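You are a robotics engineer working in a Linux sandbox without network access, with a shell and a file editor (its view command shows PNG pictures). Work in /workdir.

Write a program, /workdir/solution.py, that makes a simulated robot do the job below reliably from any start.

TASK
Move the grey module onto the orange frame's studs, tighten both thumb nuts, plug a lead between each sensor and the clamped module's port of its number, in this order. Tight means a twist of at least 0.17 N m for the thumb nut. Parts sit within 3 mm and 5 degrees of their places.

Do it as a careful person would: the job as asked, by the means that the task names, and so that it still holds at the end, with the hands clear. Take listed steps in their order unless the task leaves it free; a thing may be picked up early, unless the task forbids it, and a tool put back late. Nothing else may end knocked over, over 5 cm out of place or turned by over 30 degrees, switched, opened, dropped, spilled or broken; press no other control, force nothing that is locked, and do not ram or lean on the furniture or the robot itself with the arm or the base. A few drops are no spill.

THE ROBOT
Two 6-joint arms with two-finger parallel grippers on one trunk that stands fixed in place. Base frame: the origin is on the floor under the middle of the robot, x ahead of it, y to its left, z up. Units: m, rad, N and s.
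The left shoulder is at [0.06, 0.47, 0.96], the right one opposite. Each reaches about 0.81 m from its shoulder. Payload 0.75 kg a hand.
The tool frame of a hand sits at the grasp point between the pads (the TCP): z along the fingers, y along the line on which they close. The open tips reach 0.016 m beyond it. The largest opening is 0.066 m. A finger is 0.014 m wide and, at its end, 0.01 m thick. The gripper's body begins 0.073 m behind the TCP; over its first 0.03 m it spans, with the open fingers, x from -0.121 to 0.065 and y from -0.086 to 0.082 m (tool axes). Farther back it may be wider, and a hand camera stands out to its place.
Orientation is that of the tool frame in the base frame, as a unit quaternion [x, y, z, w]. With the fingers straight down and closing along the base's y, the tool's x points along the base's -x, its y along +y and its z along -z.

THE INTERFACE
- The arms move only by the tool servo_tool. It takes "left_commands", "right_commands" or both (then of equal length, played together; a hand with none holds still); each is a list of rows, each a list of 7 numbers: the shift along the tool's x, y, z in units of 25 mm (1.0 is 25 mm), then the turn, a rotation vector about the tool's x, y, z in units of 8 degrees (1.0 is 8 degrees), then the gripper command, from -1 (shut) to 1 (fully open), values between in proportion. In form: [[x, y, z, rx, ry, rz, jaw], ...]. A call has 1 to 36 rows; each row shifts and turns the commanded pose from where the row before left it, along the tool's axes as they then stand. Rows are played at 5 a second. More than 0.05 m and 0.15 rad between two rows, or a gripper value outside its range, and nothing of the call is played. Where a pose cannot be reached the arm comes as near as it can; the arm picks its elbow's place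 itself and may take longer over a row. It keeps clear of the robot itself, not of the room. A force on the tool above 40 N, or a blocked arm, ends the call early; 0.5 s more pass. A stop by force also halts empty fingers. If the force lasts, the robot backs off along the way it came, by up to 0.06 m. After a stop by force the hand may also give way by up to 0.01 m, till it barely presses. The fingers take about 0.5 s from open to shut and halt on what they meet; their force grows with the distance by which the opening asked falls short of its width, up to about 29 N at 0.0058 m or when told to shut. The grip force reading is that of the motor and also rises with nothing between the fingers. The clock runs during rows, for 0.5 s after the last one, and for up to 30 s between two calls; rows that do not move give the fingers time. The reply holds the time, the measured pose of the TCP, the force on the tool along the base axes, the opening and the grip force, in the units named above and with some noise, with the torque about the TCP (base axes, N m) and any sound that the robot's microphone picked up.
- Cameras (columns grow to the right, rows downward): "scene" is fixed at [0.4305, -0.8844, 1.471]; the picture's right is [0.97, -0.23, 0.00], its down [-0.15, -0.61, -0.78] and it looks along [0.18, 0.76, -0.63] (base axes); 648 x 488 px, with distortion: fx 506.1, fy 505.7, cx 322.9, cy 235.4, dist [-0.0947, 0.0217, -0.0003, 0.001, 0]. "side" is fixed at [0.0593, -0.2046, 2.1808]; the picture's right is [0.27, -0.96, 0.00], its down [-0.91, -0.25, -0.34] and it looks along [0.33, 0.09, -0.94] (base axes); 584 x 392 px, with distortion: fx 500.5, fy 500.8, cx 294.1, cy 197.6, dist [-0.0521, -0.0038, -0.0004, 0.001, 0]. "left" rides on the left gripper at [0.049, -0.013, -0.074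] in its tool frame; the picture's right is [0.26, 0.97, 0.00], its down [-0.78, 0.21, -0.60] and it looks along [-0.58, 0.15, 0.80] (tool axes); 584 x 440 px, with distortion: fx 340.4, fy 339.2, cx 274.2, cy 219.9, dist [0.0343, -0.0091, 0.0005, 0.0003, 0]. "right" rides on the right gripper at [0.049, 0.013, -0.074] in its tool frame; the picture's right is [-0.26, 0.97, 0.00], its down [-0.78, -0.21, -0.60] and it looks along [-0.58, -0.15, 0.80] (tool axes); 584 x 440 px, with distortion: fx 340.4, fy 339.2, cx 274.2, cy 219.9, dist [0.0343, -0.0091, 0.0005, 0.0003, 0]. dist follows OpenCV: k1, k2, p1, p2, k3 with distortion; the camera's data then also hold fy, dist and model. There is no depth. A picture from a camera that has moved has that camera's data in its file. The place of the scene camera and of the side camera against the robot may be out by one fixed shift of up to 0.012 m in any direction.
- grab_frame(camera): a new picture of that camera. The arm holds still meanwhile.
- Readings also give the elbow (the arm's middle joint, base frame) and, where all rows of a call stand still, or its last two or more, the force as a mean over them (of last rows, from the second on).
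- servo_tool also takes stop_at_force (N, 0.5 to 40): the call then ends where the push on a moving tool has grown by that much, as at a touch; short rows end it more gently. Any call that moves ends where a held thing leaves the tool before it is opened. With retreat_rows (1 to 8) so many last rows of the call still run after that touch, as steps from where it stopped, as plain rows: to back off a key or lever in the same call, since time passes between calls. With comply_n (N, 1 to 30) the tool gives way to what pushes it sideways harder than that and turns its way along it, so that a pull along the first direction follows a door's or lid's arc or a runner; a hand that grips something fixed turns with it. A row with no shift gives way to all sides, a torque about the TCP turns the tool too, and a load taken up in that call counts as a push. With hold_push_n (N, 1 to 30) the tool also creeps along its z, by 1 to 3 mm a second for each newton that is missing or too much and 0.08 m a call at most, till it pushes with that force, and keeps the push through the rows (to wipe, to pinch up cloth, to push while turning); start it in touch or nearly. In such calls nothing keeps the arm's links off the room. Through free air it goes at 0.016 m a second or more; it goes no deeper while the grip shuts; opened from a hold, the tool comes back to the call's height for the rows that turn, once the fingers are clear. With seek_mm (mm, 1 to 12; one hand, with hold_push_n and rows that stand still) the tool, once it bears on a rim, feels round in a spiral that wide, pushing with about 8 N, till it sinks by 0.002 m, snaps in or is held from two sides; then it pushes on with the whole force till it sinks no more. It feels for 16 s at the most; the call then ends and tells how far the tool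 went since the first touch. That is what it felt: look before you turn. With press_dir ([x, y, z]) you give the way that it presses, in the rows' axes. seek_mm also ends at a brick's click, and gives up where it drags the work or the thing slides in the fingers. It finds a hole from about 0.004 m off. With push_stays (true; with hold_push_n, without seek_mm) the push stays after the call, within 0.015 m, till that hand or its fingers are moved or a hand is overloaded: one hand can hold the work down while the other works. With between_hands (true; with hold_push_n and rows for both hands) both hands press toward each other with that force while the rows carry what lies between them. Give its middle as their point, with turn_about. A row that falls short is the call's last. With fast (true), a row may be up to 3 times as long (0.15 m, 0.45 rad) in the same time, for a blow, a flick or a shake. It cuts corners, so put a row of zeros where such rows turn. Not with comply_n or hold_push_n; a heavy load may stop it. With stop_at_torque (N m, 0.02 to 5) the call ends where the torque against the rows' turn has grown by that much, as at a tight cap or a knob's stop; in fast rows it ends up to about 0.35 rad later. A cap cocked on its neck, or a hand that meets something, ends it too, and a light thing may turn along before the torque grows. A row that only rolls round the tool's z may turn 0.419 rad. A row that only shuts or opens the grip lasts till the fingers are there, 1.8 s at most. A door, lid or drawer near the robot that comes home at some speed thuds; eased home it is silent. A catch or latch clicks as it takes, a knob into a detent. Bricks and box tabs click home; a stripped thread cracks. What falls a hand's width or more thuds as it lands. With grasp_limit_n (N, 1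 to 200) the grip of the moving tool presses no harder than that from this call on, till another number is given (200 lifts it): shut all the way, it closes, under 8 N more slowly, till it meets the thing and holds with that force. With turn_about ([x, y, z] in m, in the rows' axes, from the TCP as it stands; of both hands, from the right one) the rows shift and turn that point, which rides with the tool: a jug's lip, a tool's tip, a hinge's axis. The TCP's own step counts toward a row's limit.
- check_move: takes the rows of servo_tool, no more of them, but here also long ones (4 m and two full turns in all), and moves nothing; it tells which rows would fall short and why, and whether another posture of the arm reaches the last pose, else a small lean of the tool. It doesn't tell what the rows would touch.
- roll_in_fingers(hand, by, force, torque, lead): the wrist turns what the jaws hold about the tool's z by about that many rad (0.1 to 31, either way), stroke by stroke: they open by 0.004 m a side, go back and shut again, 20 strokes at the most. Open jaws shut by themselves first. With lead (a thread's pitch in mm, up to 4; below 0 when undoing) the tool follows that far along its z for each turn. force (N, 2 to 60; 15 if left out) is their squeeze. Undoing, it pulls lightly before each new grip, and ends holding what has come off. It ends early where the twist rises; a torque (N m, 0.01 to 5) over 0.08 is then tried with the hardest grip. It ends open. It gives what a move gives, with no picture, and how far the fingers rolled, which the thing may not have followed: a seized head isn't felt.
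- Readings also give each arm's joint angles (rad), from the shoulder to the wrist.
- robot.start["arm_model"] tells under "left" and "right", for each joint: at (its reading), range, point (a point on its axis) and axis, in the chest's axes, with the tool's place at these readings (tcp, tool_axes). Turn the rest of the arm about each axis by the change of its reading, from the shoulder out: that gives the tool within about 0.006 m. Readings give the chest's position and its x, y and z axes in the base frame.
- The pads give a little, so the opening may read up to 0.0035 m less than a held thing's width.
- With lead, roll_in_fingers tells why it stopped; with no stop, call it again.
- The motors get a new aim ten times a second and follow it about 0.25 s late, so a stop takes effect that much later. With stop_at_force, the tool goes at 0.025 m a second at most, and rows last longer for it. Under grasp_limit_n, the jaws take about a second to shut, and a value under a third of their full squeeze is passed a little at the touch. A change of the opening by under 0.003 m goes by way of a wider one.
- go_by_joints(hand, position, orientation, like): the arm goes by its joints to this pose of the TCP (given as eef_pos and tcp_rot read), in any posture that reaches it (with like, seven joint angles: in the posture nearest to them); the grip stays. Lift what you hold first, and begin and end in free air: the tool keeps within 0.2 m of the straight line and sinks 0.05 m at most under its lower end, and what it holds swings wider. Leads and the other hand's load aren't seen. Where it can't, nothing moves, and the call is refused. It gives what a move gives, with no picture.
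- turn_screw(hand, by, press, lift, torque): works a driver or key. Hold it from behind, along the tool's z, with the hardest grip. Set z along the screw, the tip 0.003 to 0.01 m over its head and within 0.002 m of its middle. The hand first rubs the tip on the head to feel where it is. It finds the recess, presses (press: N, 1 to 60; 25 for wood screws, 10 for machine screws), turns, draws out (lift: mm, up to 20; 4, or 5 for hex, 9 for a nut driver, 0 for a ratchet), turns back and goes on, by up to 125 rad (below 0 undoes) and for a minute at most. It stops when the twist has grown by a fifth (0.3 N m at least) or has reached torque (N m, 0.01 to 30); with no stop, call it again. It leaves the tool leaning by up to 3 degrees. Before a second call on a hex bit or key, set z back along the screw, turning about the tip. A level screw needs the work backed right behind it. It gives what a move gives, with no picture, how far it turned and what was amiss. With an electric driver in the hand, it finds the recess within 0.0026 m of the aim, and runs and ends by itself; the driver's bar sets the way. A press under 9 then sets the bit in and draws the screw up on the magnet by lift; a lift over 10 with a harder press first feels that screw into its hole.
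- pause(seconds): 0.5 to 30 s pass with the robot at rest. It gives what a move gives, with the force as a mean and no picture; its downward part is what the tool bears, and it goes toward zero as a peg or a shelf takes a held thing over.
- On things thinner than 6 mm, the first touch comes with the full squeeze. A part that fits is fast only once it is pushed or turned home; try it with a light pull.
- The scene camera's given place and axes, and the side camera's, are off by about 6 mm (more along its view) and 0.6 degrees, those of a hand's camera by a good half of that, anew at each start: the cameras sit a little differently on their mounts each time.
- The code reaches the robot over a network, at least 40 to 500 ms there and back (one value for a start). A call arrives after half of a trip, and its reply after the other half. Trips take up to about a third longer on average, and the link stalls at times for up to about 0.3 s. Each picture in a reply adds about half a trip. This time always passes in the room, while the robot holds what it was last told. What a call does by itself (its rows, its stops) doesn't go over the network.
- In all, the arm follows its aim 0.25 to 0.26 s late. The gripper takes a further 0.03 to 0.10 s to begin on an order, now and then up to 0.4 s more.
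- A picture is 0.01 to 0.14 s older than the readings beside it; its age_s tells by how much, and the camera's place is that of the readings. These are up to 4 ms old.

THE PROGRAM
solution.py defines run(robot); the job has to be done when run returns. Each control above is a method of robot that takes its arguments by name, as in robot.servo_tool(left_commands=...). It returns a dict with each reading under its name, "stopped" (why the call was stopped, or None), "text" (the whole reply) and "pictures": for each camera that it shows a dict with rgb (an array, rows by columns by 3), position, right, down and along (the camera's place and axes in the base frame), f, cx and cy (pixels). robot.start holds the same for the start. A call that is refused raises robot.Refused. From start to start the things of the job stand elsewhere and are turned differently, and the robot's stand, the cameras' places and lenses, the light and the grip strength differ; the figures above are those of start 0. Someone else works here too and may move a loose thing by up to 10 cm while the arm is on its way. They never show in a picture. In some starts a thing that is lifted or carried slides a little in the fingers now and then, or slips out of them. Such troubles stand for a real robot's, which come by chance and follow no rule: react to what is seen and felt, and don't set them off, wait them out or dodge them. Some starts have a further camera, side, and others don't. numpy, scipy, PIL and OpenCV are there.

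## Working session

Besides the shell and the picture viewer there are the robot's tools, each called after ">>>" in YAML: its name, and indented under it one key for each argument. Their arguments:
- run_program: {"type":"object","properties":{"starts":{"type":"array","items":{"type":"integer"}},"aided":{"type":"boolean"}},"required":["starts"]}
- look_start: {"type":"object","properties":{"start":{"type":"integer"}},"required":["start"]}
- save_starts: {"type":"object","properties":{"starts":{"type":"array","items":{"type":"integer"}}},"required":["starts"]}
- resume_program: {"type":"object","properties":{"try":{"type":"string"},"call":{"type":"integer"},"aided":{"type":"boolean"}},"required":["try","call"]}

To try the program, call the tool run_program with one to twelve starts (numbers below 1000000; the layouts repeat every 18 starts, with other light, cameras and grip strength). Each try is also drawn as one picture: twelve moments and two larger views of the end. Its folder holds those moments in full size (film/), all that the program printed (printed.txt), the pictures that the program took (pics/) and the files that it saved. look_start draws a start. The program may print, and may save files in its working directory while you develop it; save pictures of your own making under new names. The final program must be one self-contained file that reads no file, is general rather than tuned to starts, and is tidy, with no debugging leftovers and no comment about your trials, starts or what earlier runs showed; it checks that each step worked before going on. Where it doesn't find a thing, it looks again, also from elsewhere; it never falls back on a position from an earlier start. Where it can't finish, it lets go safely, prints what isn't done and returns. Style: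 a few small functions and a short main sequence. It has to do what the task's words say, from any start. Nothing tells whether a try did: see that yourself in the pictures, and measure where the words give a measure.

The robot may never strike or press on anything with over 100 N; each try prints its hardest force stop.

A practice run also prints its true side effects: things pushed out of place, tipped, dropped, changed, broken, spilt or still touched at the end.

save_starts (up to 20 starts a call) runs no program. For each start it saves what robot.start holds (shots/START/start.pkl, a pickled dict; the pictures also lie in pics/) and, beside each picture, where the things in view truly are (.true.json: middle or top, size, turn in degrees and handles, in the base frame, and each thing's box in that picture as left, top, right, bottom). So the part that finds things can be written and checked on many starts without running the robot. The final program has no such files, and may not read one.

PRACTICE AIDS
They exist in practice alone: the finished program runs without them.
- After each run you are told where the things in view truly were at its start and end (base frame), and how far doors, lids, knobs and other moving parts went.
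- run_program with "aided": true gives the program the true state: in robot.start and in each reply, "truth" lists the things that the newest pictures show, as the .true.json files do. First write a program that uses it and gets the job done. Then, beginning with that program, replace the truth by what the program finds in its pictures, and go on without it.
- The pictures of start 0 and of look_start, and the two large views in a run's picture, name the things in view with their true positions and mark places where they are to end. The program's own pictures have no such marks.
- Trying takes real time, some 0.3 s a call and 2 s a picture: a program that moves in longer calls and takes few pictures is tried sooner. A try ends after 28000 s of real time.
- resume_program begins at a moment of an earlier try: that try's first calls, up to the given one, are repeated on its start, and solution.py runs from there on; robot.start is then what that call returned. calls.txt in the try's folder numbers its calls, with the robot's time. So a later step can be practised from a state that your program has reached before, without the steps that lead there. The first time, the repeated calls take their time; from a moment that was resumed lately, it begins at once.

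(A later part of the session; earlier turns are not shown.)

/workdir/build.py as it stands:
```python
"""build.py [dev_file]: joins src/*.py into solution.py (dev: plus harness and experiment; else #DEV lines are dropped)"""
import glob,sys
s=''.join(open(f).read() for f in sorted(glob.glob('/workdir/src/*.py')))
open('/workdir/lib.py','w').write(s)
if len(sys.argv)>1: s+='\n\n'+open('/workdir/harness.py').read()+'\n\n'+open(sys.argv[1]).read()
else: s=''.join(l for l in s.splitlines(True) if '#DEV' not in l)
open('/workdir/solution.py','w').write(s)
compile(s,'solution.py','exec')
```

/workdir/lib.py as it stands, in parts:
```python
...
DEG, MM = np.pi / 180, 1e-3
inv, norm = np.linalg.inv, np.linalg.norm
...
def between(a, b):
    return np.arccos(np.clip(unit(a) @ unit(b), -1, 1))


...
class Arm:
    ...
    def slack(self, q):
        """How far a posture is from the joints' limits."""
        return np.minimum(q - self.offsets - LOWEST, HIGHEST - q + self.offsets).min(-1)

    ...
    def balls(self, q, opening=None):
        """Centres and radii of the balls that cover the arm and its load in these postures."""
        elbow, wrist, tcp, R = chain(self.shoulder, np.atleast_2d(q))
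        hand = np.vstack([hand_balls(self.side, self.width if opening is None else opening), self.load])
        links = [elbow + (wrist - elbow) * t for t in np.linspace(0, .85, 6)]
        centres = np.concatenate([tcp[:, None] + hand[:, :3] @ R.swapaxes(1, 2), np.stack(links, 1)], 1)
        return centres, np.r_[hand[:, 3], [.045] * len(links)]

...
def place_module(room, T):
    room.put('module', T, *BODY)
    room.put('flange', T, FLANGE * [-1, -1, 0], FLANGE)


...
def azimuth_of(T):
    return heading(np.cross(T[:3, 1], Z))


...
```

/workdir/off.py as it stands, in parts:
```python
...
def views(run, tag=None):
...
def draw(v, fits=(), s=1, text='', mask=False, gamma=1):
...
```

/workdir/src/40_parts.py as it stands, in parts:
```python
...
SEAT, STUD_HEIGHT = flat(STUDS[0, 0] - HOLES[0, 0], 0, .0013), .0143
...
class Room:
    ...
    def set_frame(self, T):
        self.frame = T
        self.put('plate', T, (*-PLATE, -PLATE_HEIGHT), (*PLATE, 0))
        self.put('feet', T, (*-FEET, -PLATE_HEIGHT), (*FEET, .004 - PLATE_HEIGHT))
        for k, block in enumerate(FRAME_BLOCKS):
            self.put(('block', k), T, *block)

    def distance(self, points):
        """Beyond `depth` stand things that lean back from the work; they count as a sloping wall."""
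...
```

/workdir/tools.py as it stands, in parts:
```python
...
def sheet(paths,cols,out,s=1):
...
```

>>> run_program:
  starts: [0,2,3,8,11,12]
  aided: true

```text
start 0: the program ran to its end; ended at 1910 s after 625 calls; force stops 2, the hardest at 40 N; side effects: none; picture: runs/026_start0/film.png
truly, at the start (base frame, m): small electronic module middle [0.513, 0.278, 0.763], turned -82.0 degrees; thumb nut middle [0.64, 0.387, 0.75], turned -145.0 degrees; thumb nut middle [0.655, 0.264, 0.75], turned -114.0 degrees; sensor lead middle [0.403, -0.426, 0.743]; lead plug middle [0.379, -0.334, 0.747], turned 178.0 degrees; lead plug middle [0.419, -0.333, 0.747], turned -179.0 degrees; sensor lead middle [0.482, -0.385, 0.743]; lead plug middle [0.478, -0.29, 0.747], turned 166.0 degrees; lead plug middle [0.517, -0.297, 0.747], turned 169.0 degrees; sensor lead middle [0.57, -0.436, 0.743]; lead plug middle [0.561, -0.341, 0.747], turned 169.0 degrees; lead plug middle [0.601, -0.346, 0.747], turned 172.0 degrees; sensor lead middle [0.672, -0.354, 0.743]; lead plug middle [0.663, -0.26, 0.747], turned 169.0 degrees; lead plug middle [0.703, -0.265, 0.747], turned 172.0 degrees
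truly, at the end (base frame, m): small electronic module middle [0.589, -0.051, 0.805], turned -90.0 degrees; thumb nut middle [0.601, 0.058, 0.797], turned 127.0 degrees; thumb nut middle [0.601, -0.158, 0.797], turned -77.0 degrees; sensor lead middle [0.403, -0.426, 0.743]; lead plug middle [0.379, -0.334, 0.747], turned 178.0 degrees; lead plug middle [0.419, -0.333, 0.747], turned -179.0 degrees; sensor lead middle [0.482, -0.385, 0.743]; lead plug middle [0.478, -0.29, 0.747], turned 166.0 degrees; lead plug middle [0.517, -0.297, 0.747], turned 169.0 degrees; sensor lead middle [0.57, -0.436, 0.743]; lead plug middle [0.561, -0.341, 0.747], turned 169.0 degrees; lead plug middle [0.601, -0.346, 0.747], turned 172.0 degrees; sensor lead middle [0.672, -0.354, 0.743]; lead plug middle [0.663, -0.26, 0.747], turned 169.0 degrees; lead plug middle [0.703, -0.265, 0.747], turned 172.0 degrees
-2.19 -0.34 -1.35] 0.15 0.0233 [(0.8, 85.0)]
[511 1546s]    on stud [1.06 1.41 3.84] 49 0.78 [(0.8, 85.0)]
[513 1560s]    swing 105 [-3.32 -0.57 -0.96] 0.15 0.0232 [(0.8, -20.0)]
[516 1568s]    on stud [1.96 1.33 2.48] 45 0.72 [(0.8, -20.0)]
[518 1581s]    swing 105 [-2.11 -0.34  2.95] 0.1 0.0236 [(0.8, -127.0)]
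[521 1589s]    on stud [1.26 1.36 3.81] 47 0.75 [(0.8, -127.0)]
[528 1607s]    swing 104 [-1.8  -0.41  0.71] 0.09 0.0234 [(0.799, 129.0)]
[531 1615s]    on stud [0.75 1.17 2.19] 52 0.84 [(0.799, 129.0)]
[535 1629s]    swing 105 [-2.1  -0.5   0.32] 0.11 0.0231 [(0.799, 12.0)]
[538 1638s]    on stud [1.23 1.54 2.99] 47 0.75 [(0.799, 12.0)]
[540 1649s]    swing 105 [-2.06 -0.53 -0.44] 0.07 0.0237 [(0.799, -95.0)]
fit_nut: the right nut does not run down
[550 1672s]    on stud [-0.53 -0.51  1.13] 50 0.91 [(0.799, -95.0)]
[554 1681s]    on stud [1.91 1.54 3.08] 49 0.79 [(0.799, -95.0)]
[557 1691s]    swing 104 [-2.51 -0.32 -2.07] 0.11 0.0233 [(0.799, 160.0)]
[560 1700s]    on stud [0.9  0.17 3.28] 40 0.64 [(0.799, 160.0)]
[562 1713s]    swing 105 [-2.65 -0.5  -1.44] 0.1 0.0235 [(0.798, 50.0)]
[565 1722s]    on stud [1.55 1.31 1.74] 49 0.79 [(0.798, 50.0)]
[572 1739s]    swing 105 [-2.63 -0.28 -0.96] 0.11 0.0234 [(0.798, -52.0)]
[575 1748s]    on stud [ 0.42 -0.5   1.58] 44 0.71 [(0.798, -52.0)]
[581 1766s]    swing 105 [-1.94 -0.64  1.54] 0.05 0.0231 [(0.798, -167.0)]
[584 1774s]    on stud [0.53 1.81 3.63] 48 0.76 [(0.798, -169.0)]
[586 1785s]    swing 105 [-1.44 -0.55 -3.94] 0.06 0.0237 [(0.797, 85.0)]
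[589 1793s]    on stud [ 0.09 -0.58  0.46] 46 0.74 [(0.797, 85.0)]
[591 1807s]    swing 105 [-0.26 -0.51  1.13] 0.1 0.0231 [(0.797, -20.0)]
[594 1816s]    on stud [ 0.73 -0.4   0.58] 39 0.63 [(0.797, -20.0)]
[597 1826s] servo_tool {'stop_at_torque': 0.17} | stopped in row 20 (right hand): the torque grew by the amount asked; the commanded pose is now the measured one
[597 1826s]    swing 67 [ 0.36  0.14 -0.77] -0.25 0.0232 [(0.797, -71.0)]
[600 1833s]    on stud [1.11 1.28 0.92] 46 0.77 [(0.797, -71.0)]
[605 1841s] servo_tool {'stop_at_torque': 0.17} | stopped in row 3 (right hand): the torque grew by the amount asked; the commanded pose is now the measured one
[605 1841s]    swing 6 [ 0.41 -0.31 -3.84] -0.37 0.0233 [(0.797, -72.0)]
[606 1844s]    swing 33 [-2.66 -2.93 -4.02] 0.27 0.0232 [(0.797, -77.0)]
[608 1845s]    on stud [-0.58  0.05  0.36] 55 0.88 [(0.797, -77.0)]
[611 1850s] NUT DONE right
[613 1860s] CHECKPOINT nuts call 613
[625 1910s] cpu 81

start 2: the program ran to its end; ended at 1332 s after 446 calls; force stops 1, the hardest at 40 N; side effects: none; picture: runs/026_start2/film.png
truly, at the start (base frame, m): small electronic module middle [0.446, 0.367, 0.763], turned -69.0 degrees; thumb nut middle [0.596, 0.462, 0.75], turned -61.0 degrees; thumb nut middle [0.646, 0.225, 0.75], turned -57.0 degrees; sensor lead middle [0.327, -0.242, 0.743]; lead plug middle [0.34, -0.148, 0.747], turned -19.0 degrees; lead plug middle [0.377, -0.162, 0.747], turned 157.0 degrees; sensor lead middle [0.453, -0.306, 0.743]; lead plug middle [0.431, -0.214, 0.747], turned 177.0 degrees; lead plug middle [0.471, -0.213, 0.747], turned 180.0 degrees; sensor lead middle [0.541, -0.314, 0.743]; lead plug middle [0.53, -0.22, 0.747], turned 170.0 degrees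; lead plug middle [0.57, -0.224, 0.747], turned 173.0 degrees; sensor lead middle [0.627, -0.285, 0.743]; lead plug middle [0.607, -0.192, 0.747], turned 178.0 degrees; lead plug middle [0.647, -0.192, 0.747], turned 179.0 degrees
truly, at the end (base frame, m): small electronic module middle [0.54, 0.051, 0.805], turned -90.0 degrees; thumb nut middle [0.551, 0.158, 0.797], turned -83.0 degrees; thumb nut middle [0.551, -0.058, 0.797], turned -11.0 degrees; sensor lead middle [0.327, -0.242, 0.743]; lead plug middle [0.34, -0.148, 0.747], turned -19.0 degrees; lead plug middle [0.377, -0.162, 0.747], turned 157.0 degrees; sensor lead middle [0.453, -0.306, 0.743]; lead plug middle [0.431, -0.214, 0.747], turned 177.0 degrees; lead plug middle [0.471, -0.213, 0.747], turned 180.0 degrees; sensor lead middle [0.541, -0.314, 0.743]; lead plug middle [0.53, -0.22, 0.747], turned 170.0 degrees; lead plug middle [0.57, -0.224, 0.747], turned 173.0 degrees; sensor lead middle [0.627, -0.285, 0.743]; lead plug middle [0.607, -0.192, 0.747], turned 178.0 degrees; lead plug middle [0.647, -0.192, 0.747], turned 179.0 degrees
]
[332 998s]    on stud [-0.79  0.11  1.34] 42 0.67 [(0.799, 166.0)]
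[340 1017s]    swing 99 [-1.92 -0.27  2.09] 0.13 0.0231 [(0.799, 68.0)]
[343 1025s]    on stud [-0.27  1.01  0.79] 48 0.82 [(0.799, 68.0)]
[347 1039s]    swing 100 [-2.88 -0.34 -2.34] 0.12 0.0236 [(0.799, -33.0)]
[350 1047s]    on stud [-0.68  0.5   1.29] 45 0.72 [(0.799, -33.0)]
[355 1062s]    swing 100 [-2.72 -0.54  1.62] 0.14 0.0234 [(0.799, -139.0)]
[358 1070s]    on stud [-0.37  0.62  1.06] 48 0.78 [(0.799, -139.0)]
[361 1085s]    swing 101 [ 2.   -0.37  6.63] 0.12 0.0229 [(0.798, 128.0)]
fit_nut: the right nut does not run down
[371 1108s]    on stud [-0.79 -0.83 -0.61] 53 0.95 [(0.798, 128.0)]
[375 1116s]    on stud [0.94 1.37 3.99] 49 0.77 [(0.798, 128.0)]
[382 1133s]    swing 100 [-2.81 -0.63 -2.72] 0.13 0.0234 [(0.798, 30.0)]
[385 1141s]    on stud [0.21 0.02 2.81] 43 0.68 [(0.798, 29.0)]
[387 1154s]    swing 100 [-2.73 -0.52 -3.77] 0.17 0.0233 [(0.798, -75.0)]
[390 1162s]    on stud [-0.59 -0.06  1.37] 42 0.68 [(0.798, -76.0)]
[393 1172s]    swing 100 [-0.38 -0.75 -1.08] 0.11 0.0235 [(0.797, -172.0)]
[396 1180s]    on stud [-1.17 -0.65 -0.83] 39 0.64 [(0.797, -172.0)]
[400 1194s]    swing 99 [-2.05 -0.62 -2.17] 0.16 0.0236 [(0.797, 86.0)]
[403 1202s]    on stud [-1.09 -0.71 -0.86] 41 0.65 [(0.797, 86.0)]
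[405 1214s] servo_tool {'stop_at_torque': 0.17} | stopped in row 26 (right hand): the torque grew by the amount asked; the commanded pose is now the measured one
[405 1214s]    swing 87 [-1.24 -0.9   0.39] -0.24 0.0233 [(0.797, -5.0)]
[408 1221s]    on stud [-0.58 -0.28  1.02] 42 0.67 [(0.797, -5.0)]
[414 1236s] servo_tool {'stop_at_torque': 0.17} | stopped in row 28 (right hand): the held thing left the tool; the commanded pose is now the measured one
[414 1236s]    swing 93 [15.1  -7.62  5.86] -0.13 0.0002 [(0.797, -8.0)]
[417 1243s]    on stud [-0.58 -0.18  0.61] 41 0.66 [(0.797, -8.0)]
[420 1256s]    swing 100 [-0.96 -0.11  0.53] 0.25 0.0236 [(0.797, -11.0)]
[423 1263s]    on stud [-0.67 -0.27  0.34] 41 0.66 [(0.797, -11.0)]
[425 1267s] servo_tool {'stop_at_torque': 0.17} | stopped in row 2 (right hand): the torque grew by the amount asked; the commanded pose is now the measured one
[425 1267s]    swing 1 [-0.51 -0.03  0.36] -0.33 0.0232 [(0.797, -11.0)]
[426 1270s]    swing 33 [-0.11  0.94  0.1 ] 0.5 0.0232 [(0.797, -11.0)]
[428 1271s]    on stud [-0.64  0.14 -1.17] 47 0.77 [(0.797, -11.0)]
[431 1276s] NUT DONE right
[433 1286s] CHECKPOINT nuts call 433
[446 1331s] cpu 61

start 3: the program ran to its end; ended at 1326 s after 515 calls; force stops 0; side effects: none; picture: runs/026_start3/film.png
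truly, at the start (base frame, m): small electronic module middle [0.403, 0.197, 0.763], turned -105.0 degrees; thumb nut middle [0.529, 0.221, 0.75], turned -42.0 degrees; thumb nut middle [0.499, 0.16, 0.75], turned -100.0 degrees; sensor lead middle [0.4, -0.476, 0.745]; lead plug middle [0.345, -0.396, 0.747], turned -159.0 degrees; lead plug middle [0.373, -0.39, 0.748], turned -81.0 degrees; sensor lead middle [0.439, -0.424, 0.747]; lead plug middle [0.425, -0.332, 0.747], turned -4.0 degrees; lead plug middle [0.463, -0.332, 0.747], turned -4.0 degrees; sensor lead middle [0.543, -0.427, 0.743]; lead plug middle [0.531, -0.333, 0.747], turned 171.0 degrees; lead plug middle [0.571, -0.337, 0.747], turned 174.0 degrees; sensor lead middle [0.698, -0.34, 0.743]; lead plug middle [0.658, -0.254, 0.747], turned -171.0 degrees; lead plug middle [0.697, -0.245, 0.747], turned -168.0 degrees
truly, at the end (base frame, m): small electronic module middle [0.54, -0.101, 0.805], turned -90.0 degrees; thumb nut middle [0.551, 0.008, 0.797], turned -103.0 degrees; thumb nut middle [0.551, -0.208, 0.797], turned -119.0 degrees; sensor lead middle [0.4, -0.476, 0.745]; lead plug middle [0.345, -0.396, 0.747], turned -159.0 degrees; lead plug middle [0.373, -0.39, 0.748], turned -81.0 degrees; sensor lead middle [0.439, -0.424, 0.747]; lead plug middle [0.425, -0.332, 0.747], turned -4.0 degrees; lead plug middle [0.463, -0.332, 0.747], turned -4.0 degrees; sensor lead middle [0.543, -0.427, 0.743]; lead plug middle [0.531, -0.333, 0.747], turned 171.0 degrees; lead plug middle [0.571, -0.337, 0.747], turned 174.0 degrees; sensor lead middle [0.698, -0.34, 0.743]; lead plug middle [0.658, -0.254, 0.747], turned -171.0 degrees; lead plug middle [0.697, -0.245, 0.747], turned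 -168.0 degrees
.02 1.16] 61 0.91 [(0.797, -103.0)]
[294 819s] NUT DONE left
[304 839s] nut seen [ 0.23  0.45 -0.5 ] 45 0.81 tilt 0
[310 844s] held nut [-0.3  0.3  0.2  0.   2.6  0. ] 31 0.99 0.0235
[332 890s] nut seen [ 1.12 -0.62  0.3 ] 47 0.85 tilt 0
[338 895s] UNSETTLED right [-2.45 -1.47 -6.16] 0.0015 5
fit_nut: the right hand missed the nut
[370 978s] nut seen [-0.42  0.88  1.12] 51 0.93 tilt 0
[377 983s] held nut [-0.8  0.1 -0.2 -0.   2.   0. ] 31 1.0 0.0233
fit_nut: the nut sits askew in the right hand
[414 1060s] nut seen [-0.45 -0.53  1.41] 49 0.89 tilt 0
[419 1064s] held nut [-0.2 -1.  -0.1  0.  -0.3 -0. ] 20 0.65 0.0231
[421 1071s] held nut [ 0.  -1.2  0.6  0.   2.2 -0. ] 30 0.99 0.0231
[428 1077s] peck [0. 0.] at [-2.54 -1.42] left -0.5
[429 1080s]    swing 90 [-1.2   0.   -2.58] 0.11 0.0231 [(0.803, -157.0)]
[436 1090s]    on stud [-0.85 -1.03  4.94] 53 0.95 [(0.803, -157.0)]
[439 1107s]    swing 330 [-0.23 -0.5  -1.41] 0.09 0.0233 [(0.802, -127.0)]
[443 1118s]    on stud [-0.96 -0.99  4.19] 54 0.97 [(0.802, -127.0)]
[451 1137s]    swing 330 [ 0.57  0.45 -0.09] 0.09 0.0232 [(0.801, -97.0)]
[455 1148s]    on stud [-1.04 -1.16  3.24] 54 0.98 [(0.801, -97.0)]
[458 1164s]    swing 329 [-1.11 -0.65 -0.03] 0.1 0.0233 [(0.8, -67.0)]
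[462 1175s]    on stud [-0.78 -1.03  2.84] 50 0.89 [(0.8, -67.0)]
[465 1191s]    swing 330 [-0.28 -0.34  0.92] 0.16 0.0234 [(0.799, -36.0)]
[469 1203s]    on stud [-0.7  -1.07  1.82] 50 0.91 [(0.799, -36.0)]
[474 1220s]    swing 330 [-0.8  -0.98 -2.24] 0.13 0.0231 [(0.798, -7.0)]
[478 1232s]    on stud [-0.73 -1.24  1.18] 53 0.96 [(0.798, -7.0)]
[482 1248s]    swing 330 [-0.39 -0.27 -0.36] 0.15 0.0232 [(0.797, 23.0)]
[486 1259s]    on stud [-0.75 -1.03  0.4 ] 50 0.91 [(0.797, 23.0)]
[490 1267s] servo_tool {'stop_at_torque': 0.17} | stopped in row 20 (right hand): the torque grew by the amount asked; the commanded pose is now the measured one
[490 1267s]    swing 136 [-2.53 -2.87  0.56] -0.33 0.0233 [(0.797, -113.0)]
[493 1273s]    on stud [-0.72 -1.17  0.04] 53 0.95 [(0.797, -113.0)]
[496 1277s] servo_tool {'stop_at_torque': 0.17} | stopped in row 4 (right hand): the torque grew by the amount asked; the commanded pose is now the measured one
[496 1277s]    swing 21 [-1.46 -1.18  0.26] -0.3 0.0232 [(0.797, -117.0)]
[497 1278s]    swing 33 [-1.7  -0.6   0.37] 0.41 0.0235 [(0.797, -119.0)]
[499 1279s]    on stud [-0.83 -1.59  0.09] 47 0.87 [(0.797, -119.0)]
[502 1283s] NUT DONE right
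[503 1290s] CHECKPOINT nuts call 503
[515 1326s] cpu 77

start 8: the program ran to its end; ended at 1237 s after 427 calls; force stops 0; side effects: none; picture: runs/026_start8/film.png
truly, at the start (base frame, m): small electronic module middle [0.369, 0.228, 0.763], turned -71.0 degrees; thumb nut middle [0.538, 0.146, 0.75], turned -104.0 degrees; thumb nut middle [0.495, 0.216, 0.75], turned 108.0 degrees; sensor lead middle [0.331, -0.326, 0.743]; lead plug middle [0.288, -0.242, 0.747], turned -169.0 degrees; lead plug middle [0.327, -0.231, 0.747], turned -166.0 degrees; sensor lead middle [0.425, -0.466, 0.743]; lead plug middle [0.401, -0.374, 0.747], turned 178.0 degrees; lead plug middle [0.441, -0.372, 0.747], turned -179.0 degrees; sensor lead middle [0.506, -0.432, 0.743]; lead plug middle [0.479, -0.341, 0.747], turned -180.0 degrees; lead plug middle [0.519, -0.338, 0.747], turned -177.0 degrees; sensor lead middle [0.585, -0.441, 0.743]; lead plug middle [0.56, -0.35, 0.747], turned 179.0 degrees; lead plug middle [0.6, -0.348, 0.747], turned -178.0 degrees; leaflet middle [0.766, 0.144, 0.873], turned -86.0 degrees
truly, at the end (base frame, m): small electronic module middle [0.489, -0.101, 0.805], turned -90.0 degrees; thumb nut middle [0.501, -0.208, 0.797], turned -90.0 degrees; thumb nut middle [0.501, 0.008, 0.797], turned 34.0 degrees; sensor lead middle [0.331, -0.326, 0.743]; lead plug middle [0.288, -0.242, 0.747], turned -169.0 degrees; lead plug middle [0.327, -0.231, 0.747], turned -166.0 degrees; sensor lead middle [0.425, -0.466, 0.743]; lead plug middle [0.401, -0.374, 0.747], turned 178.0 degrees; lead plug middle [0.441, -0.372, 0.747], turned -179.0 degrees; sensor lead middle [0.506, -0.432, 0.743]; lead plug middle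 [0.479, -0.341, 0.747], turned -180.0 degrees; lead plug middle [0.519, -0.338, 0.747], turned -177.0 degrees; sensor lead middle [0.585, -0.441, 0.743]; lead plug middle [0.56, -0.35, 0.747], turned 179.0 degrees; lead plug middle [0.6, -0.348, 0.747], turned -178.0 degrees; wiring chart middle [0.738, -0.32, 0.873], turned -92.0 degrees
 measured one
[268 841s]    swing 3 [-1.92  0.92  0.25] -0.17 0.0235 [(0.797, 39.0)]
[269 844s]    swing 35 [ 0.39 -0.    0.34] 0.38 0.0233 [(0.797, 34.0)]
[271 846s]    on stud [-0.1   0.02  0.44] 62 0.93 [(0.797, 34.0)]
[274 850s] NUT DONE left
[283 876s] nut seen [ 0.07  0.26 -0.4 ] 53 0.96 tilt 0
[289 881s] held nut [-1.1  1.1 -0.  -0.  -1.   0. ] 24 0.83 0.023
[311 931s] nut seen [ 0.2  -0.   -1.43] 45 0.81 tilt 0
[317 937s] UNSETTLED right [-2.25 -1.56 -5.38] 0.0015 5
fit_nut: the right hand missed the nut
[334 964s] nut seen [-0.3  -0.21 -0.13] 53 0.96 tilt 0
[339 968s] held nut [-0.3 -0.2  1.7  0.  -0.4 -0. ] 29 0.85 0.0232
[341 976s] held nut [-0.7 -0.3  0.9  0.  -0.7 -0. ] 31 0.96 0.0232
[344 978s] peck [0. 0.] at [-1.02 -0.76] left -0.2
[345 982s]    swing 89 [-0.41  0.14 -0.3 ] 0.1 0.0232 [(0.803, -154.0)]
[352 992s]    on stud [-0.01 -0.32  5.44] 51 0.92 [(0.803, -154.0)]
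[355 1008s]    swing 325 [-0.26 -0.23 -1.1 ] 0.09 0.0233 [(0.802, -119.0)]
[359 1019s]    on stud [ 0.42 -0.57  4.61] 47 0.84 [(0.802, -119.0)]
[365 1036s]    swing 325 [-0.05 -0.25 -0.36] 0.17 0.0231 [(0.801, -86.0)]
[369 1048s]    on stud [ 0.18 -0.51  3.9 ] 53 0.95 [(0.801, -86.0)]
[373 1066s]    swing 325 [0.01 0.09 0.5 ] 0.07 0.0232 [(0.8, -51.0)]
[377 1078s]    on stud [-0.83 -0.94  3.16] 53 0.96 [(0.8, -51.0)]
[382 1096s]    swing 325 [-0.04  0.25  0.97] 0.13 0.0238 [(0.799, -16.0)]
[386 1108s]    on stud [ 0.6  -0.77  2.41] 48 0.86 [(0.799, -16.0)]
[390 1126s]    swing 324 [1.09 1.1  1.4 ] 0.08 0.0235 [(0.798, 22.0)]
[394 1138s]    on stud [ 0.1  -0.57  1.37] 54 0.98 [(0.798, 22.0)]
[397 1156s]    swing 325 [-1.04 -1.16  0.06] 0.11 0.023 [(0.797, 60.0)]
[401 1167s]    on stud [ 0.48 -0.77  0.99] 46 0.83 [(0.797, 60.0)]
[403 1177s] servo_tool {'stop_at_torque': 0.17} | stopped in row 21 (right hand): the torque grew by the amount asked; the commanded pose is now the measured one
[403 1177s]    swing 143 [ 0.14  0.18 -0.23] -0.2 0.0231 [(0.797, -86.0)]
[406 1183s]    on stud [ 0.44 -0.74  0.44] 52 0.93 [(0.797, -86.0)]
[409 1187s] servo_tool {'stop_at_torque': 0.17} | stopped in row 5 (right hand): the torque grew by the amount asked; the commanded pose is now the measured one
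[409 1187s]    swing 28 [-0.81 -0.44  0.88] -0.09 0.0232 [(0.797, -89.0)]
[410 1189s]    swing 34 [-0.14 -0.89  0.1 ] 0.43 0.0237 [(0.797, -89.0)]
[412 1191s]    on stud [-0.15 -0.07 -1.11] 47 0.85 [(0.797, -90.0)]
[415 1195s] NUT DONE right
[416 1201s] CHECKPOINT nuts call 416
[427 1236s] cpu 67

start 11: the program ran to its end; ended at 1040 s after 391 calls; force stops 0; side effects: none; picture: runs/026_start11/film.png
truly, at the start (base frame, m): small electronic module middle [0.364, 0.373, 0.763], turned -84.0 degrees; thumb nut middle [0.467, 0.38, 0.75], turned 92.0 degrees; thumb nut middle [0.451, 0.295, 0.75], turned -77.0 degrees; sensor lead middle [0.307, -0.282, 0.743]; lead plug middle [0.305, -0.187, 0.747], turned 165.0 degrees; lead plug middle [0.344, -0.195, 0.747], turned 168.0 degrees; sensor lead middle [0.403, -0.284, 0.743]; lead plug middle [0.396, -0.19, 0.747], turned 167.0 degrees; lead plug middle [0.436, -0.196, 0.747], turned 170.0 degrees; sensor lead middle [0.531, -0.29, 0.743]; lead plug middle [0.479, -0.211, 0.747], turned -163.0 degrees; lead plug middle [0.517, -0.196, 0.747], turned -160.0 degrees; sensor lead middle [0.616, -0.178, 0.743]; lead plug middle [0.593, -0.086, 0.747], turned 178.0 degrees; lead plug middle [0.633, -0.084, 0.747], turned -179.0 degrees
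truly, at the end (base frame, m): small electronic module middle [0.49, 0.049, 0.805], turned -90.0 degrees; thumb nut middle [0.501, 0.158, 0.797], turned -158.0 degrees; thumb nut middle [0.539, 0.137, 0.792], turned -68.0 degrees; sensor lead middle [0.307, -0.282, 0.743]; lead plug middle [0.305, -0.187, 0.747], turned 165.0 degrees; lead plug middle [0.344, -0.195, 0.747], turned 168.0 degrees; sensor lead middle [0.403, -0.284, 0.743]; lead plug middle [0.396, -0.19, 0.747], turned 167.0 degrees; lead plug middle [0.436, -0.196, 0.747], turned 170.0 degrees; sensor lead middle [0.531, -0.29, 0.743]; lead plug middle [0.479, -0.211, 0.747], turned -163.0 degrees; lead plug middle [0.517, -0.196, 0.747], turned -160.0 degrees; sensor lead middle [0.616, -0.178, 0.743]; lead plug middle [0.593, -0.086, 0.747], turned 178.0 degrees; lead plug middle [0.633, -0.084, 0.747], turned -179.0 degrees
7 [(0.8, -123.0)]
[197 500s]    swing 331 [-0.18  0.68 -2.08] 0.12 0.023 [(0.799, -94.0)]
[201 512s]    on stud [-0.48  0.83  2.99] 48 0.86 [(0.799, -94.0)]
[204 528s]    swing 330 [-0.02  0.51 -0.02] 0.07 0.0232 [(0.798, -64.0)]
[208 539s]    on stud [-0.62  0.56  2.11] 50 0.88 [(0.798, -64.0)]
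[211 557s]    swing 330 [-0.33  0.95  0.71] 0.07 0.0232 [(0.797, -34.0)]
[215 569s]    on stud [-0.1   0.26  1.18] 47 0.84 [(0.797, -34.0)]
[217 577s] servo_tool {'stop_at_torque': 0.17} | stopped in row 16 (left hand): the torque grew by the amount asked; the commanded pose is now the measured one
[217 577s]    swing 113 [-1.95  0.57  1.  ] -0.28 0.0229 [(0.797, -147.0)]
[220 582s]    on stud [-0.22  0.37  0.75] 48 0.86 [(0.797, -146.0)]
[226 588s] servo_tool {'stop_at_torque': 0.17} | stopped in row 3 (left hand): the torque grew by the amount asked; the commanded pose is now the measured one
[226 588s]    swing 3 [-0.21 -0.   -0.06] -0.23 0.023 [(0.797, -151.0)]
[227 589s]    swing 33 [-1.01  2.58 -0.16] 0.51 0.0229 [(0.797, -158.0)]
[229 590s]    on stud [-0.49  0.35  1.02] 53 0.95 [(0.797, -158.0)]
[232 594s] NUT DONE left
fit_nut: no loose nut is to be seen
fit_nut: the right camera cannot be brought to bear
fit_nut: no loose nut is to be seen
fit_nut: the right camera cannot be brought to bear
fit_nut: the right camera cannot be brought to bear
Traceback (most recent call last):
  File "solution.py", line 1424, in run
    try: experiment(job)
         ~~~~~~~~~~^^^^^
  File "solution.py", line 1438, in experiment
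    tag('nut ' + arm.hand); persist(fit_nut, job, arm); say('NUT DONE', arm.hand)
                            ~~~~~~~^^^^^^^^^^^^^^^^^^^
  File "solution.py", line 1369, in persist
    return step(job, *arguments)
  File "solution.py", line 1345, in fit_nut
    start_nut(job, arm, tilts)
    ~~~~~~~~~^^^^^^^^^^^^^^^^^
  File "solution.py", line 1290, in start_nut
    locate_nut(job, arm)
    ~~~~~~~~~~^^^^^^^^^^
  File "solution.py", line 1191, in locate_nut
    close = find_nuts(from_above(arm, p, .17, attempt), job.room.table, p, .12)
                      ~~~~~~~~~~^^^^^^^^^^^^^^^^^^^^^^
  File "solution.py", line 993, in from_above
    return face(arm, np.asarray(point), distance, (0, .5, -.5)[attempt % 3], 32 * DEG, (2.6, -2.6)[attempt % 2] * arm.side)
  File "solution.py", line 692, in face
    raise Trouble('the %s camera cannot be brought to bear' % arm.hand)
<run_path>.Trouble: the right camera cannot be brought to bear

[391 1040s] cpu 64

start 12: the program ran to its end; ended at 1016 s after 362 calls; force stops 0; side effects: none; picture: runs/026_start12/film.png
truly, at the start (base frame, m): small electronic module middle [0.426, 0.234, 0.763], turned -95.0 degrees; thumb nut middle [0.543, 0.313, 0.75], turned -66.0 degrees; thumb nut middle [0.672, 0.146, 0.75], turned -43.0 degrees; sensor lead middle [0.428, -0.415, 0.743]; lead plug middle [0.412, -0.321, 0.747], turned 173.0 degrees; lead plug middle [0.452, -0.323, 0.747], turned 176.0 degrees; sensor lead middle [0.516, -0.419, 0.743]; lead plug middle [0.5, -0.325, 0.747], turned 173.0 degrees; lead plug middle [0.54, -0.327, 0.747], turned 176.0 degrees; sensor lead middle [0.648, -0.275, 0.75]; lead plug middle [0.68, -0.204, 0.747], turned 166.0 degrees; lead plug middle [0.719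, -0.214, 0.747], turned -14.0 degrees; sensor lead middle [0.635, -0.372, 0.743]; lead plug middle [0.626, -0.277, 0.747], turned 173.0 degrees; lead plug middle [0.665, -0.282, 0.747], turned -6.0 degrees
truly, at the end (base frame, m): small electronic module middle [0.589, -0.051, 0.805], turned -90.0 degrees; thumb nut middle [0.601, 0.058, 0.797], turned -152.0 degrees; thumb nut middle [0.673, 0.145, 0.75], turned -43.0 degrees; sensor lead middle [0.428, -0.415, 0.743]; lead plug middle [0.412, -0.321, 0.747], turned 173.0 degrees; lead plug middle [0.452, -0.323, 0.747], turned 176.0 degrees; sensor lead middle [0.516, -0.419, 0.743]; lead plug middle [0.5, -0.325, 0.747], turned 173.0 degrees; lead plug middle [0.54, -0.327, 0.747], turned 176.0 degrees; sensor lead middle [0.648, -0.275, 0.75]; lead plug middle [0.68, -0.204, 0.747], turned 166.0 degrees; lead plug middle [0.719, -0.214, 0.747], turned -14.0 degrees; sensor lead middle [0.635, -0.372, 0.743]; lead plug middle [0.626, -0.277, 0.747], turned 173.0 degrees; lead plug middle [0.665, -0.282, 0.747], turned -6.0 degrees
22  2.57] 58 0.87 [(0.798, -175.0)]
[226 688s]    swing 79 [ 1.79 -0.98 -0.31] 0.15 0.0232 [(0.798, 110.0)]
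[229 695s]    on stud [ 0.23 -0.28  2.28] 54 0.84 [(0.798, 110.0)]
[231 704s]    swing 80 [ 1.89 -1.08  0.1 ] 0.22 0.0235 [(0.797, 26.0)]
[234 711s]    on stud [ 0.66 -0.36  1.96] 55 0.85 [(0.797, 26.0)]
[236 721s]    swing 79 [ 1.96 -1.39  0.31] 0.18 0.024 [(0.797, -55.0)]
[239 728s]    on stud [ 0.08 -0.16  1.4 ] 54 0.85 [(0.797, -55.0)]
[241 740s]    swing 80 [ 2.44 -2.66  1.53] 0.22 0.023 [(0.797, -130.0)]
[244 747s]    on stud [ 0.34 -0.36  1.6 ] 57 0.85 [(0.797, -130.0)]
[246 751s] servo_tool {'stop_at_torque': 0.17} | stopped in row 6 (left hand): the torque grew by the amount asked; the commanded pose is now the measured one
[246 751s]    swing 17 [-0.26  0.18 -0.74] -0.14 0.0236 [(0.797, -147.0)]
[247 755s]    swing 35 [ 0.34  0.04 -0.98] 0.27 0.0237 [(0.797, -152.0)]
[249 756s]    on stud [ 0.39 -0.05  1.89] 48 0.74 [(0.797, -152.0)]
[252 759s] NUT DONE left
[262 778s] nut seen [ 1.7  -0.93  0.1 ] 51 0.83 tilt 30
[266 782s] held nut [-0.5  0.1 -0.9  0.   1.3 -0. ] 36 0.9 0.0232
fit_nut: the left hand cannot pass the nut on
fit_nut: the right camera cannot be brought to bear
fit_nut: the right camera cannot be brought to bear
fit_nut: the right camera cannot be brought to bear
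fit_nut: the right camera cannot be brought to bear
Traceback (most recent call last):
  File "solution.py", line 1424, in run
    try: experiment(job)
         ~~~~~~~~~~^^^^^
  File "solution.py", line 1438, in experiment
    tag('nut ' + arm.hand); persist(fit_nut, job, arm); say('NUT DONE', arm.hand)
                            ~~~~~~~^^^^^^^^^^^^^^^^^^^
  File "solution.py", line 1369, in persist
    return step(job, *arguments)
  File "solution.py", line 1345, in fit_nut
    start_nut(job, arm, tilts)
    ~~~~~~~~~^^^^^^^^^^^^^^^^^
  File "solution.py", line 1290, in start_nut
    locate_nut(job, arm)
    ~~~~~~~~~~^^^^^^^^^^
  File "solution.py", line 1191, in locate_nut
    close = find_nuts(from_above(arm, p, .17, attempt), job.room.table, p, .12)
                      ~~~~~~~~~~^^^^^^^^^^^^^^^^^^^^^^
  File "solution.py", line 993, in from_above
    return face(arm, np.asarray(point), distance, (0, .5, -.5)[attempt % 3], 32 * DEG, (2.6, -2.6)[attempt % 2] * arm.side)
  File "solution.py", line 692, in face
    raise Trouble('the %s camera cannot be brought to bear' % arm.hand)
<run_path>.Trouble: the right camera cannot be brought to bear

[362 1016s] cpu 58
```

```bash
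cd /workdir; grep -v "swing\|on stud" runs/026_start11/printed.txt | head -24 | cut -c1-200; echo; for s in 0 2 3 8 12; do echo == $s; grep  "UNSETTLED\|fit_nut\|mount_mod\|passed its\|peck\|blocked\|out of reach" runs/026_start$s/printed.txt | grep -v "^ " | cut -c1-150 | head -16; done
```

```text
[43 157s] CHECKPOINT survey call 43
[47 168s] module at [364.09 377.45 739.81] miss [-130.4  322.1  -42.9   -0.     0.1    5.7] [array([364., 373., 763.])]
[61 206s] anchor [ 0.1 -0.2  0.2  0.   0.1 -0.1] 134
[61 206s] held [ 1.1  0.6 -1.4  0.3 -0.1  0.1] 158 0.75
[71 216s] peck [0. 0.] at [-0.04  1.62] left -0.6
[79 233s] module at [494.31  55.15 782.4 ] miss [-0.2 -0.2 -0.3 -0.  -0.3 -0.2] [array([490.,  50., 805.])]
[87 251s] nut seen [ 0.04  0.74 -0.27] 45 0.82 tilt 0
[91 255s] held nut [-0.9  0.7  1.6  0.   1.8  0. ] 33 0.99 0.0235
[94 268s] held nut [ 0.1 -0.1  0.1  0.   0.8 -0. ] 31 0.97 0.0235
[98 271s] UNSETTLED left [-0.35 -0.85  1.94] 0.0012 4
[101 274s] peck [0. 0.] at [-0.41 -0.11] left 0.1
fit_nut: no nut stands on the left stud
[131 329s] nut seen [-0.11  0.43 -0.44] 47 0.86 tilt 0
[136 334s] held nut [-1.7  0.7  0.8 -0.  -1.4  0. ] 26 0.86 0.0231
[139 345s] held nut [-1.1 -0.1  0.6 -0.  -1.7 -0. ] 28 0.95 0.0231
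[142 348s] peck [0. 0.] at [-1.4   1.13] left -0.2
[156 365s] UNSETTLED left [-1.82  1.44 -6.83] 0.0025 6
fit_nut: the left hand does not get round the nut
[217 577s] servo_tool {'stop_at_torque': 0.17} | stopped in row 16 (left hand): the torque grew by the amount asked; the commanded pose is now the measured one
[226 588s] servo_tool {'stop_at_torque': 0.17} | stopped in row 3 (left hand): the torque grew by the amount asked; the commanded pose is now the measured one
[232 594s] NUT DONE left
fit_nut: no loose nut is to be seen
fit_nut: the right camera cannot be brought to bear
fit_nut: no loose nut is to be seen

== 0
[92 320s] UNSETTLED right [ 0.02 -4.76 -1.14] 0.0012 4
[97 327s] peck [0. 0.] at [0.05 4.89] left 15.6
[102 333s] servo_tool {} | stopped in row 1 (right hand): the force on the tool passed its limit at 40 N (the readings are from after the stop); the c
[104 336s] UNSETTLED right [1.24 0.28 3.19] 0.0012 4
[112 346s] peck [0. 0.] at [0.28 1.09] left 0.3
[153 438s] peck [0. 0.] at [ 0.26 -0.4 ] left 1.1
[321 1053s] UNSETTLED left [ 1.15 -2.2   2.24] 0.002 3
fit_nut: a part slipped out of the left hand
fit_nut: the nut sits askew in the right hand
[437 1314s] peck [0. 0.] at [0.56 0.41] left 0.9
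[451 1342s] UNSETTLED right [-0.82 -1.27 -5.32] 0.0025 6
fit_nut: the right hand does not get round the nut
[457 1352s] servo_tool {} | stopped in row 7 (right hand): the force on the tool passed its limit at 40 N (the readings are from after the stop); the 
fit_nut: the right nut does not run down
== 2
[62 230s] UNSETTLED left [ 0.74 -0.55  4.43] 0.0012 4
[68 237s] peck [0. 0.] at [-1.02  0.75] left 12.1
[80 250s] peck [ 0.4 -0.4] at [-0.05  0.06] left 0.8
[122 365s] UNSETTLED left [-2.12  1.8  -3.93] 0.0012 4
[124 368s] peck [0. 0.] at [-0.31 -0.08] left -1.8
[259 735s] peck [0. 0.] at [ 0.04 -1.09] left -1.1
[318 954s] servo_tool {'grasp_limit_n': 200} | stopped in row 1 (right hand): the force on the tool passed its limit at 40 N (the readings are from af
fit_nut: the right nut does not run down
== 3
[102 285s] peck [0. 0.] at [-0.01 -0.08] left 0.4
[140 356s] peck [0. 0.] at [-0.06  0.47] left 1.4
[160 398s] UNSETTLED left [-0.89  1.66 -3.39] 0.0025 6
[338 895s] UNSETTLED right [-2.45 -1.47 -6.16] 0.0015 5
fit_nut: the right hand missed the nut
fit_nut: the nut sits askew in the right hand
[428 1077s] peck [0. 0.] at [-2.54 -1.42] left -0.5
== 8
[81 265s] UNSETTLED right [0.18 0.38 3.44] 0.002 3
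[98 287s] peck [0. 0.] at [-0.47 -0.72] left -0.5
[131 360s] UNSETTLED left [-0.97  1.32 -3.75] 0.0012 4
[135 364s] peck [0. 0.] at [1.02 0.35] left 1.1
[317 937s] UNSETTLED right [-2.25 -1.56 -5.38] 0.0015 5
fit_nut: the right hand missed the nut
[344 978s] peck [0. 0.] at [-1.02 -0.76] left -0.2
== 12
[64 226s] UNSETTLED left [-0.49 -0.39 -2.97] 0.0012 4
[67 228s] peck [0. 0.] at [0.65 0.2 ] left -0.0
[99 289s] UNSETTLED left [-0.03  1.85 -1.62] 0.0012 4
[103 293s] peck [0. 0.] at [ 1.46 -0.3 ] left 1.9
fit_nut: the left hand cannot pass the nut on
fit_nut: the right camera cannot be brought to bear
fit_nut: the right camera cannot be brought to bear
fit_nut: the right camera cannot be brought to bear
fit_nut: the right camera cannot be brought to bear
```

```bash
cd /workdir && sed -n 9,26p runs/026_start11/printed.txt | cut -c1-170; echo; grep -n -B3 -A3 "slipped\|passed its\|not get round" runs/026_start0/printed.txt | cut -c1-190;  grep -B3 -A2 "passed its" runs/026_start2/printed.txt | cut -c1-170; cat > t14.py <<'E'
from off import *
V=[v for v in views('026_start11') if 92<v.e['n']<160]
print([(v.e['n'],v.e['hand'][0]) for v in V])
sheet([draw(v,text=v.e['n']) for v in V[:12]],4,'v/a.png',.62)
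E
python3 t14.py
```

```text
[94 268s] held nut [ 0.1 -0.1  0.1  0.   0.8 -0. ] 31 0.97 0.0235
[98 271s] UNSETTLED left [-0.35 -0.85  1.94] 0.0012 4
[101 274s] peck [0. 0.] at [-0.41 -0.11] left 0.1
[102 277s]    swing 90 [-1.76 -2.37 -0.01] 0.05 0.0235 [(0.805, -13.0)]
[109 285s]    on stud [-0.23 -0.08  2.84] 6 0.11 []
fit_nut: no nut stands on the left stud
[118 305s]    on stud [-0.39 -0.64  4.06] 2 0.05 []
[131 329s] nut seen [-0.11  0.43 -0.44] 47 0.86 tilt 0
[136 334s] held nut [-1.7  0.7  0.8 -0.  -1.4  0. ] 26 0.86 0.0231
[139 345s] held nut [-1.1 -0.1  0.6 -0.  -1.7 -0. ] 28 0.95 0.0231
[142 348s] peck [0. 0.] at [-1.4   1.13] left -0.2
[143 352s]    swing 90 [-0.08  1.53 -1.75] 0.11 0.0231 [(0.803, 144.0)]
[150 360s]    on stud [-0.35  0.52  5.82] 55 0.99 [(0.803, 144.0)]
[156 365s] UNSETTLED left [-1.82  1.44 -6.83] 0.0025 6
fit_nut: the left hand does not get round the nut
[165 386s]    on stud [-1.51 -0.01  3.01] 52 0.93 [(0.803, 144.0)]
[170 400s]    on stud [-0.67  0.42  6.28] 51 0.91 [(0.803, 144.0)]
[173 417s]    swing 330 [-0.62  0.81 -0.76] 0.07 0.0229 [(0.802, 175.0)]

9-[97 327s] peck [0. 0.] at [0.05 4.89] left 15.6
10-[100 329s] anchor [-0.1 -0.2 -0.5  0.   0.   0. ] 216
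11-[100 329s] held [ -0.7  -3.1 -12.1   0.5   0.    0.2] 191 0.85
12:[102 333s] servo_tool {} | stopped in row 1 (right hand): the force on the tool passed its limit at 40 N (the readings are from after the stop); the commanded pose is now the measured one
13-[104 336s] UNSETTLED right [1.24 0.28 3.19] 0.0012 4
14-[112 346s] peck [0. 0.] at [0.28 1.09] left 0.3
15-[121 369s] module at [581.22 -56.86 782.9 ] miss [-1.4 -0.8 -1.2 -0.   0.4 -0.1] [array([589., -51., 805.])]
--
84-[322 1053s] nut seen [-1.11  0.32  0.02] 54 0.93 tilt 20
85-[330 1063s] held nut [ 0.6  0.1  0.8 -0.  -1.   0. ] 9 0.26 0.0243
86-[331 1066s] servo_tool {} | stopped in row 1 (left hand): the held thing left the tool; the commanded pose is now the measured one
87:fit_nut: a part slipped out of the left hand
88-[351 1116s] nut seen [-0.41  0.08  1.81] 54 0.94 tilt 20
89-[356 1123s] held nut [ 0.   0.8  0.4  0.   1.6 -0. ] 32 0.91 0.0235
90-[376 1175s] nut seen [ 1.9   0.75 -0.23] 43 0.76 tilt 20
--
97-[438 1320s]    swing 90 [-0.48 -1.16 -0.86] 0.05 0.0236 [(0.803, -130.0)]
98-[445 1333s]    on stud [2.28 1.45 5.58] 45 0.76 [(0.803, -130.0)]
99-[451 1342s] UNSETTLED right [-0.82 -1.27 -5.32] 0.0025 6
100:fit_nut: the right hand does not get round the nut
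101:[457 1352s] servo_tool {} | stopped in row 7 (right hand): the force on the tool passed its limit at 40 N (the readings are from after the stop); the commanded pose is now the measured o
102-[459 1357s]    on stud [-0.85 -0.16  3.58] 51 0.92 [(0.803, -130.0)]
103-[463 1366s]    on stud [2.08 0.51 7.65] 46 0.73 [(0.803, -130.0)]
104-[465 1376s]    swing 105 [-2.31 -0.48 -4.16] 0.06 0.0231 [(0.802, 128.0)]
[312 933s]    on stud [-0.23  1.16  2.85] 50 0.8 [(0.8, 103.0)]
[314 944s]    swing 100 [ 0.71 -0.46  0.73] 0.12 0.023 [(0.8, 8.0)]
[317 952s]    on stud [-0.46  0.86  0.67] 46 0.75 [(0.8, 8.0)]
[318 954s] servo_tool {'grasp_limit_n': 200} | stopped in row 1 (right hand): the force on the tool passed its limit at 40 N (the readings are from after the stop); the c
[319 964s]    swing 100 [-1.02 -0.33  2.68] 0.16 0.0236 [(0.8, -91.0)]
[322 972s]    on stud [-0.6   1.09  2.51] 37 0.65 [(0.8, -91.0)]
[(94, 'l'), (109, 'l'), (118, 'l'), (121, 'l'), (123, 'l'), (125, 'l'), (131, 'l'), (136, 'l'), (139, 'l'), (150, 'l')]
```

View /workdir/v/a.png

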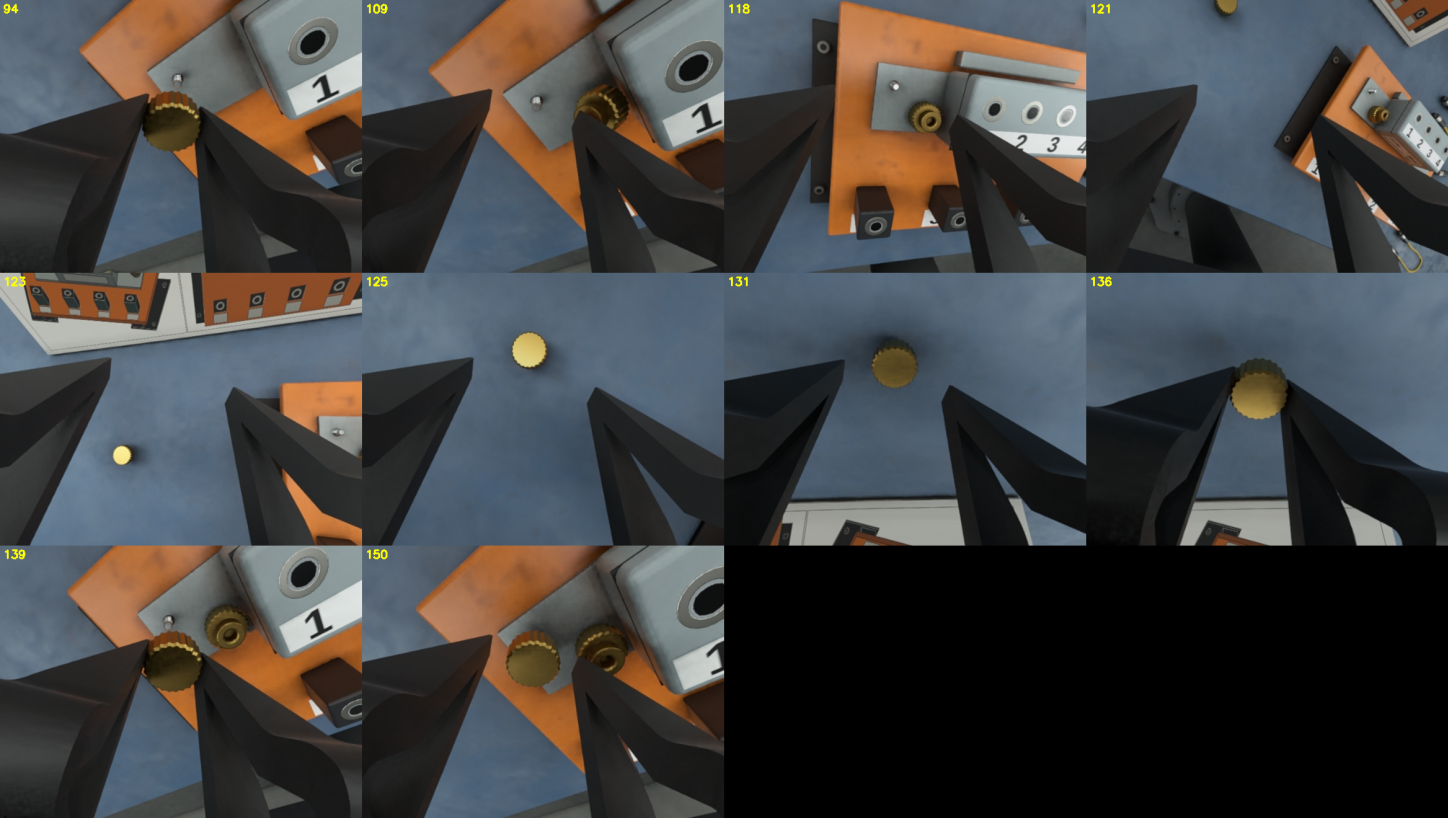

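```bash
cd /workdir && cat > t14.py <<'E'
from off import *; from t8 import *
ims=[]
for run,n0,n1 in (('026_start0',437,464),('026_start3',150,163),('026_start3',330,333),('026_start8',310,312)):
  for v in views(run):
    if n0<=v.e['n']<=n1:
        e=v.e; job=mk(0); job.room.set_frame(e['frame']); place_module(job.room,e['frame']@SEAT); job.room.depth=e['frame'][0,3]+.12
        arm=job.left if e['hand']=='left' else job.right; arm.offsets=e['offsets']; q=e['reading']+e['offsets']
        c,r=arm.balls(q,e['gape']); d=job.room.distance(c[0])-r; k=np.argsort(d)[:3]
        print(run,e['n'],e['hand'],'q',e['reading'],'slack',round(arm.slack(q),2),'near',[(int(i),round(d[i]*1000,1)) for i in k],'az',round(azimuth_of(e['pose'])/DEG),'tilt',round(between(e['pose'][:3,2],-Z)/DEG),(inv(e['frame'])@e['pose'])[:3,3]*1000)
        ims.append(draw(v,text=run[4:]+' %d'%e['n']))
sheet(ims[:8],4,'v/a.png',.62)
E
python3 t14.py
```

```text
026_start0 445 right q [ 0.43  1.12  0.57  0.33  1.31 -1.31] slack 0.1 near [(0, np.float64(11.0)), (8, np.float64(12.7)), (1, np.float64(18.8))] az 100 tilt 20 [  50.   -109.39   31.4 ]
026_start0 459 right q [ 0.52  0.73  1.18  0.    0.83 -2.56] slack 0.39 near [(8, np.float64(30.3)), (9, np.float64(34.9)), (11, np.float64(42.8))] az -180 tilt 19 [  37.16 -127.     73.88]
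026_start0 463 right q [ 0.43  1.12  0.55  0.33  1.33 -1.31] slack 0.08 near [(0, np.float64(14.6)), (8, np.float64(16.8)), (1, np.float64(22.4))] az 100 tilt 20 [  51.24 -108.36   35.65]
026_start3 154 left q [-0.88  1.08  0.71  0.52  0.95 -0.99] slack 0.14 near [(12, np.float64(4.5)), (10, np.float64(5.0)), (11, np.float64(5.6))] az -3 tilt 35 [ 47.58 107.64  38.09]
026_start3 332 right q [0.99 0.94 0.96 0.01 1.29 0.01] slack 0.27 near [(9, np.float64(10.7)), (8, np.float64(11.9)), (11, np.float64(16.4))] az 52 tilt 0 [-139.08   97.54    9.89]
026_start8 311 right q [1.07 0.83 1.19 0.02 1.12 0.06] slack 0.39 near [(9, np.float64(8.0)), (8, np.float64(9.7)), (11, np.float64(14.3))] az 57 tilt 0 [-138.03   98.3     9.24]
```

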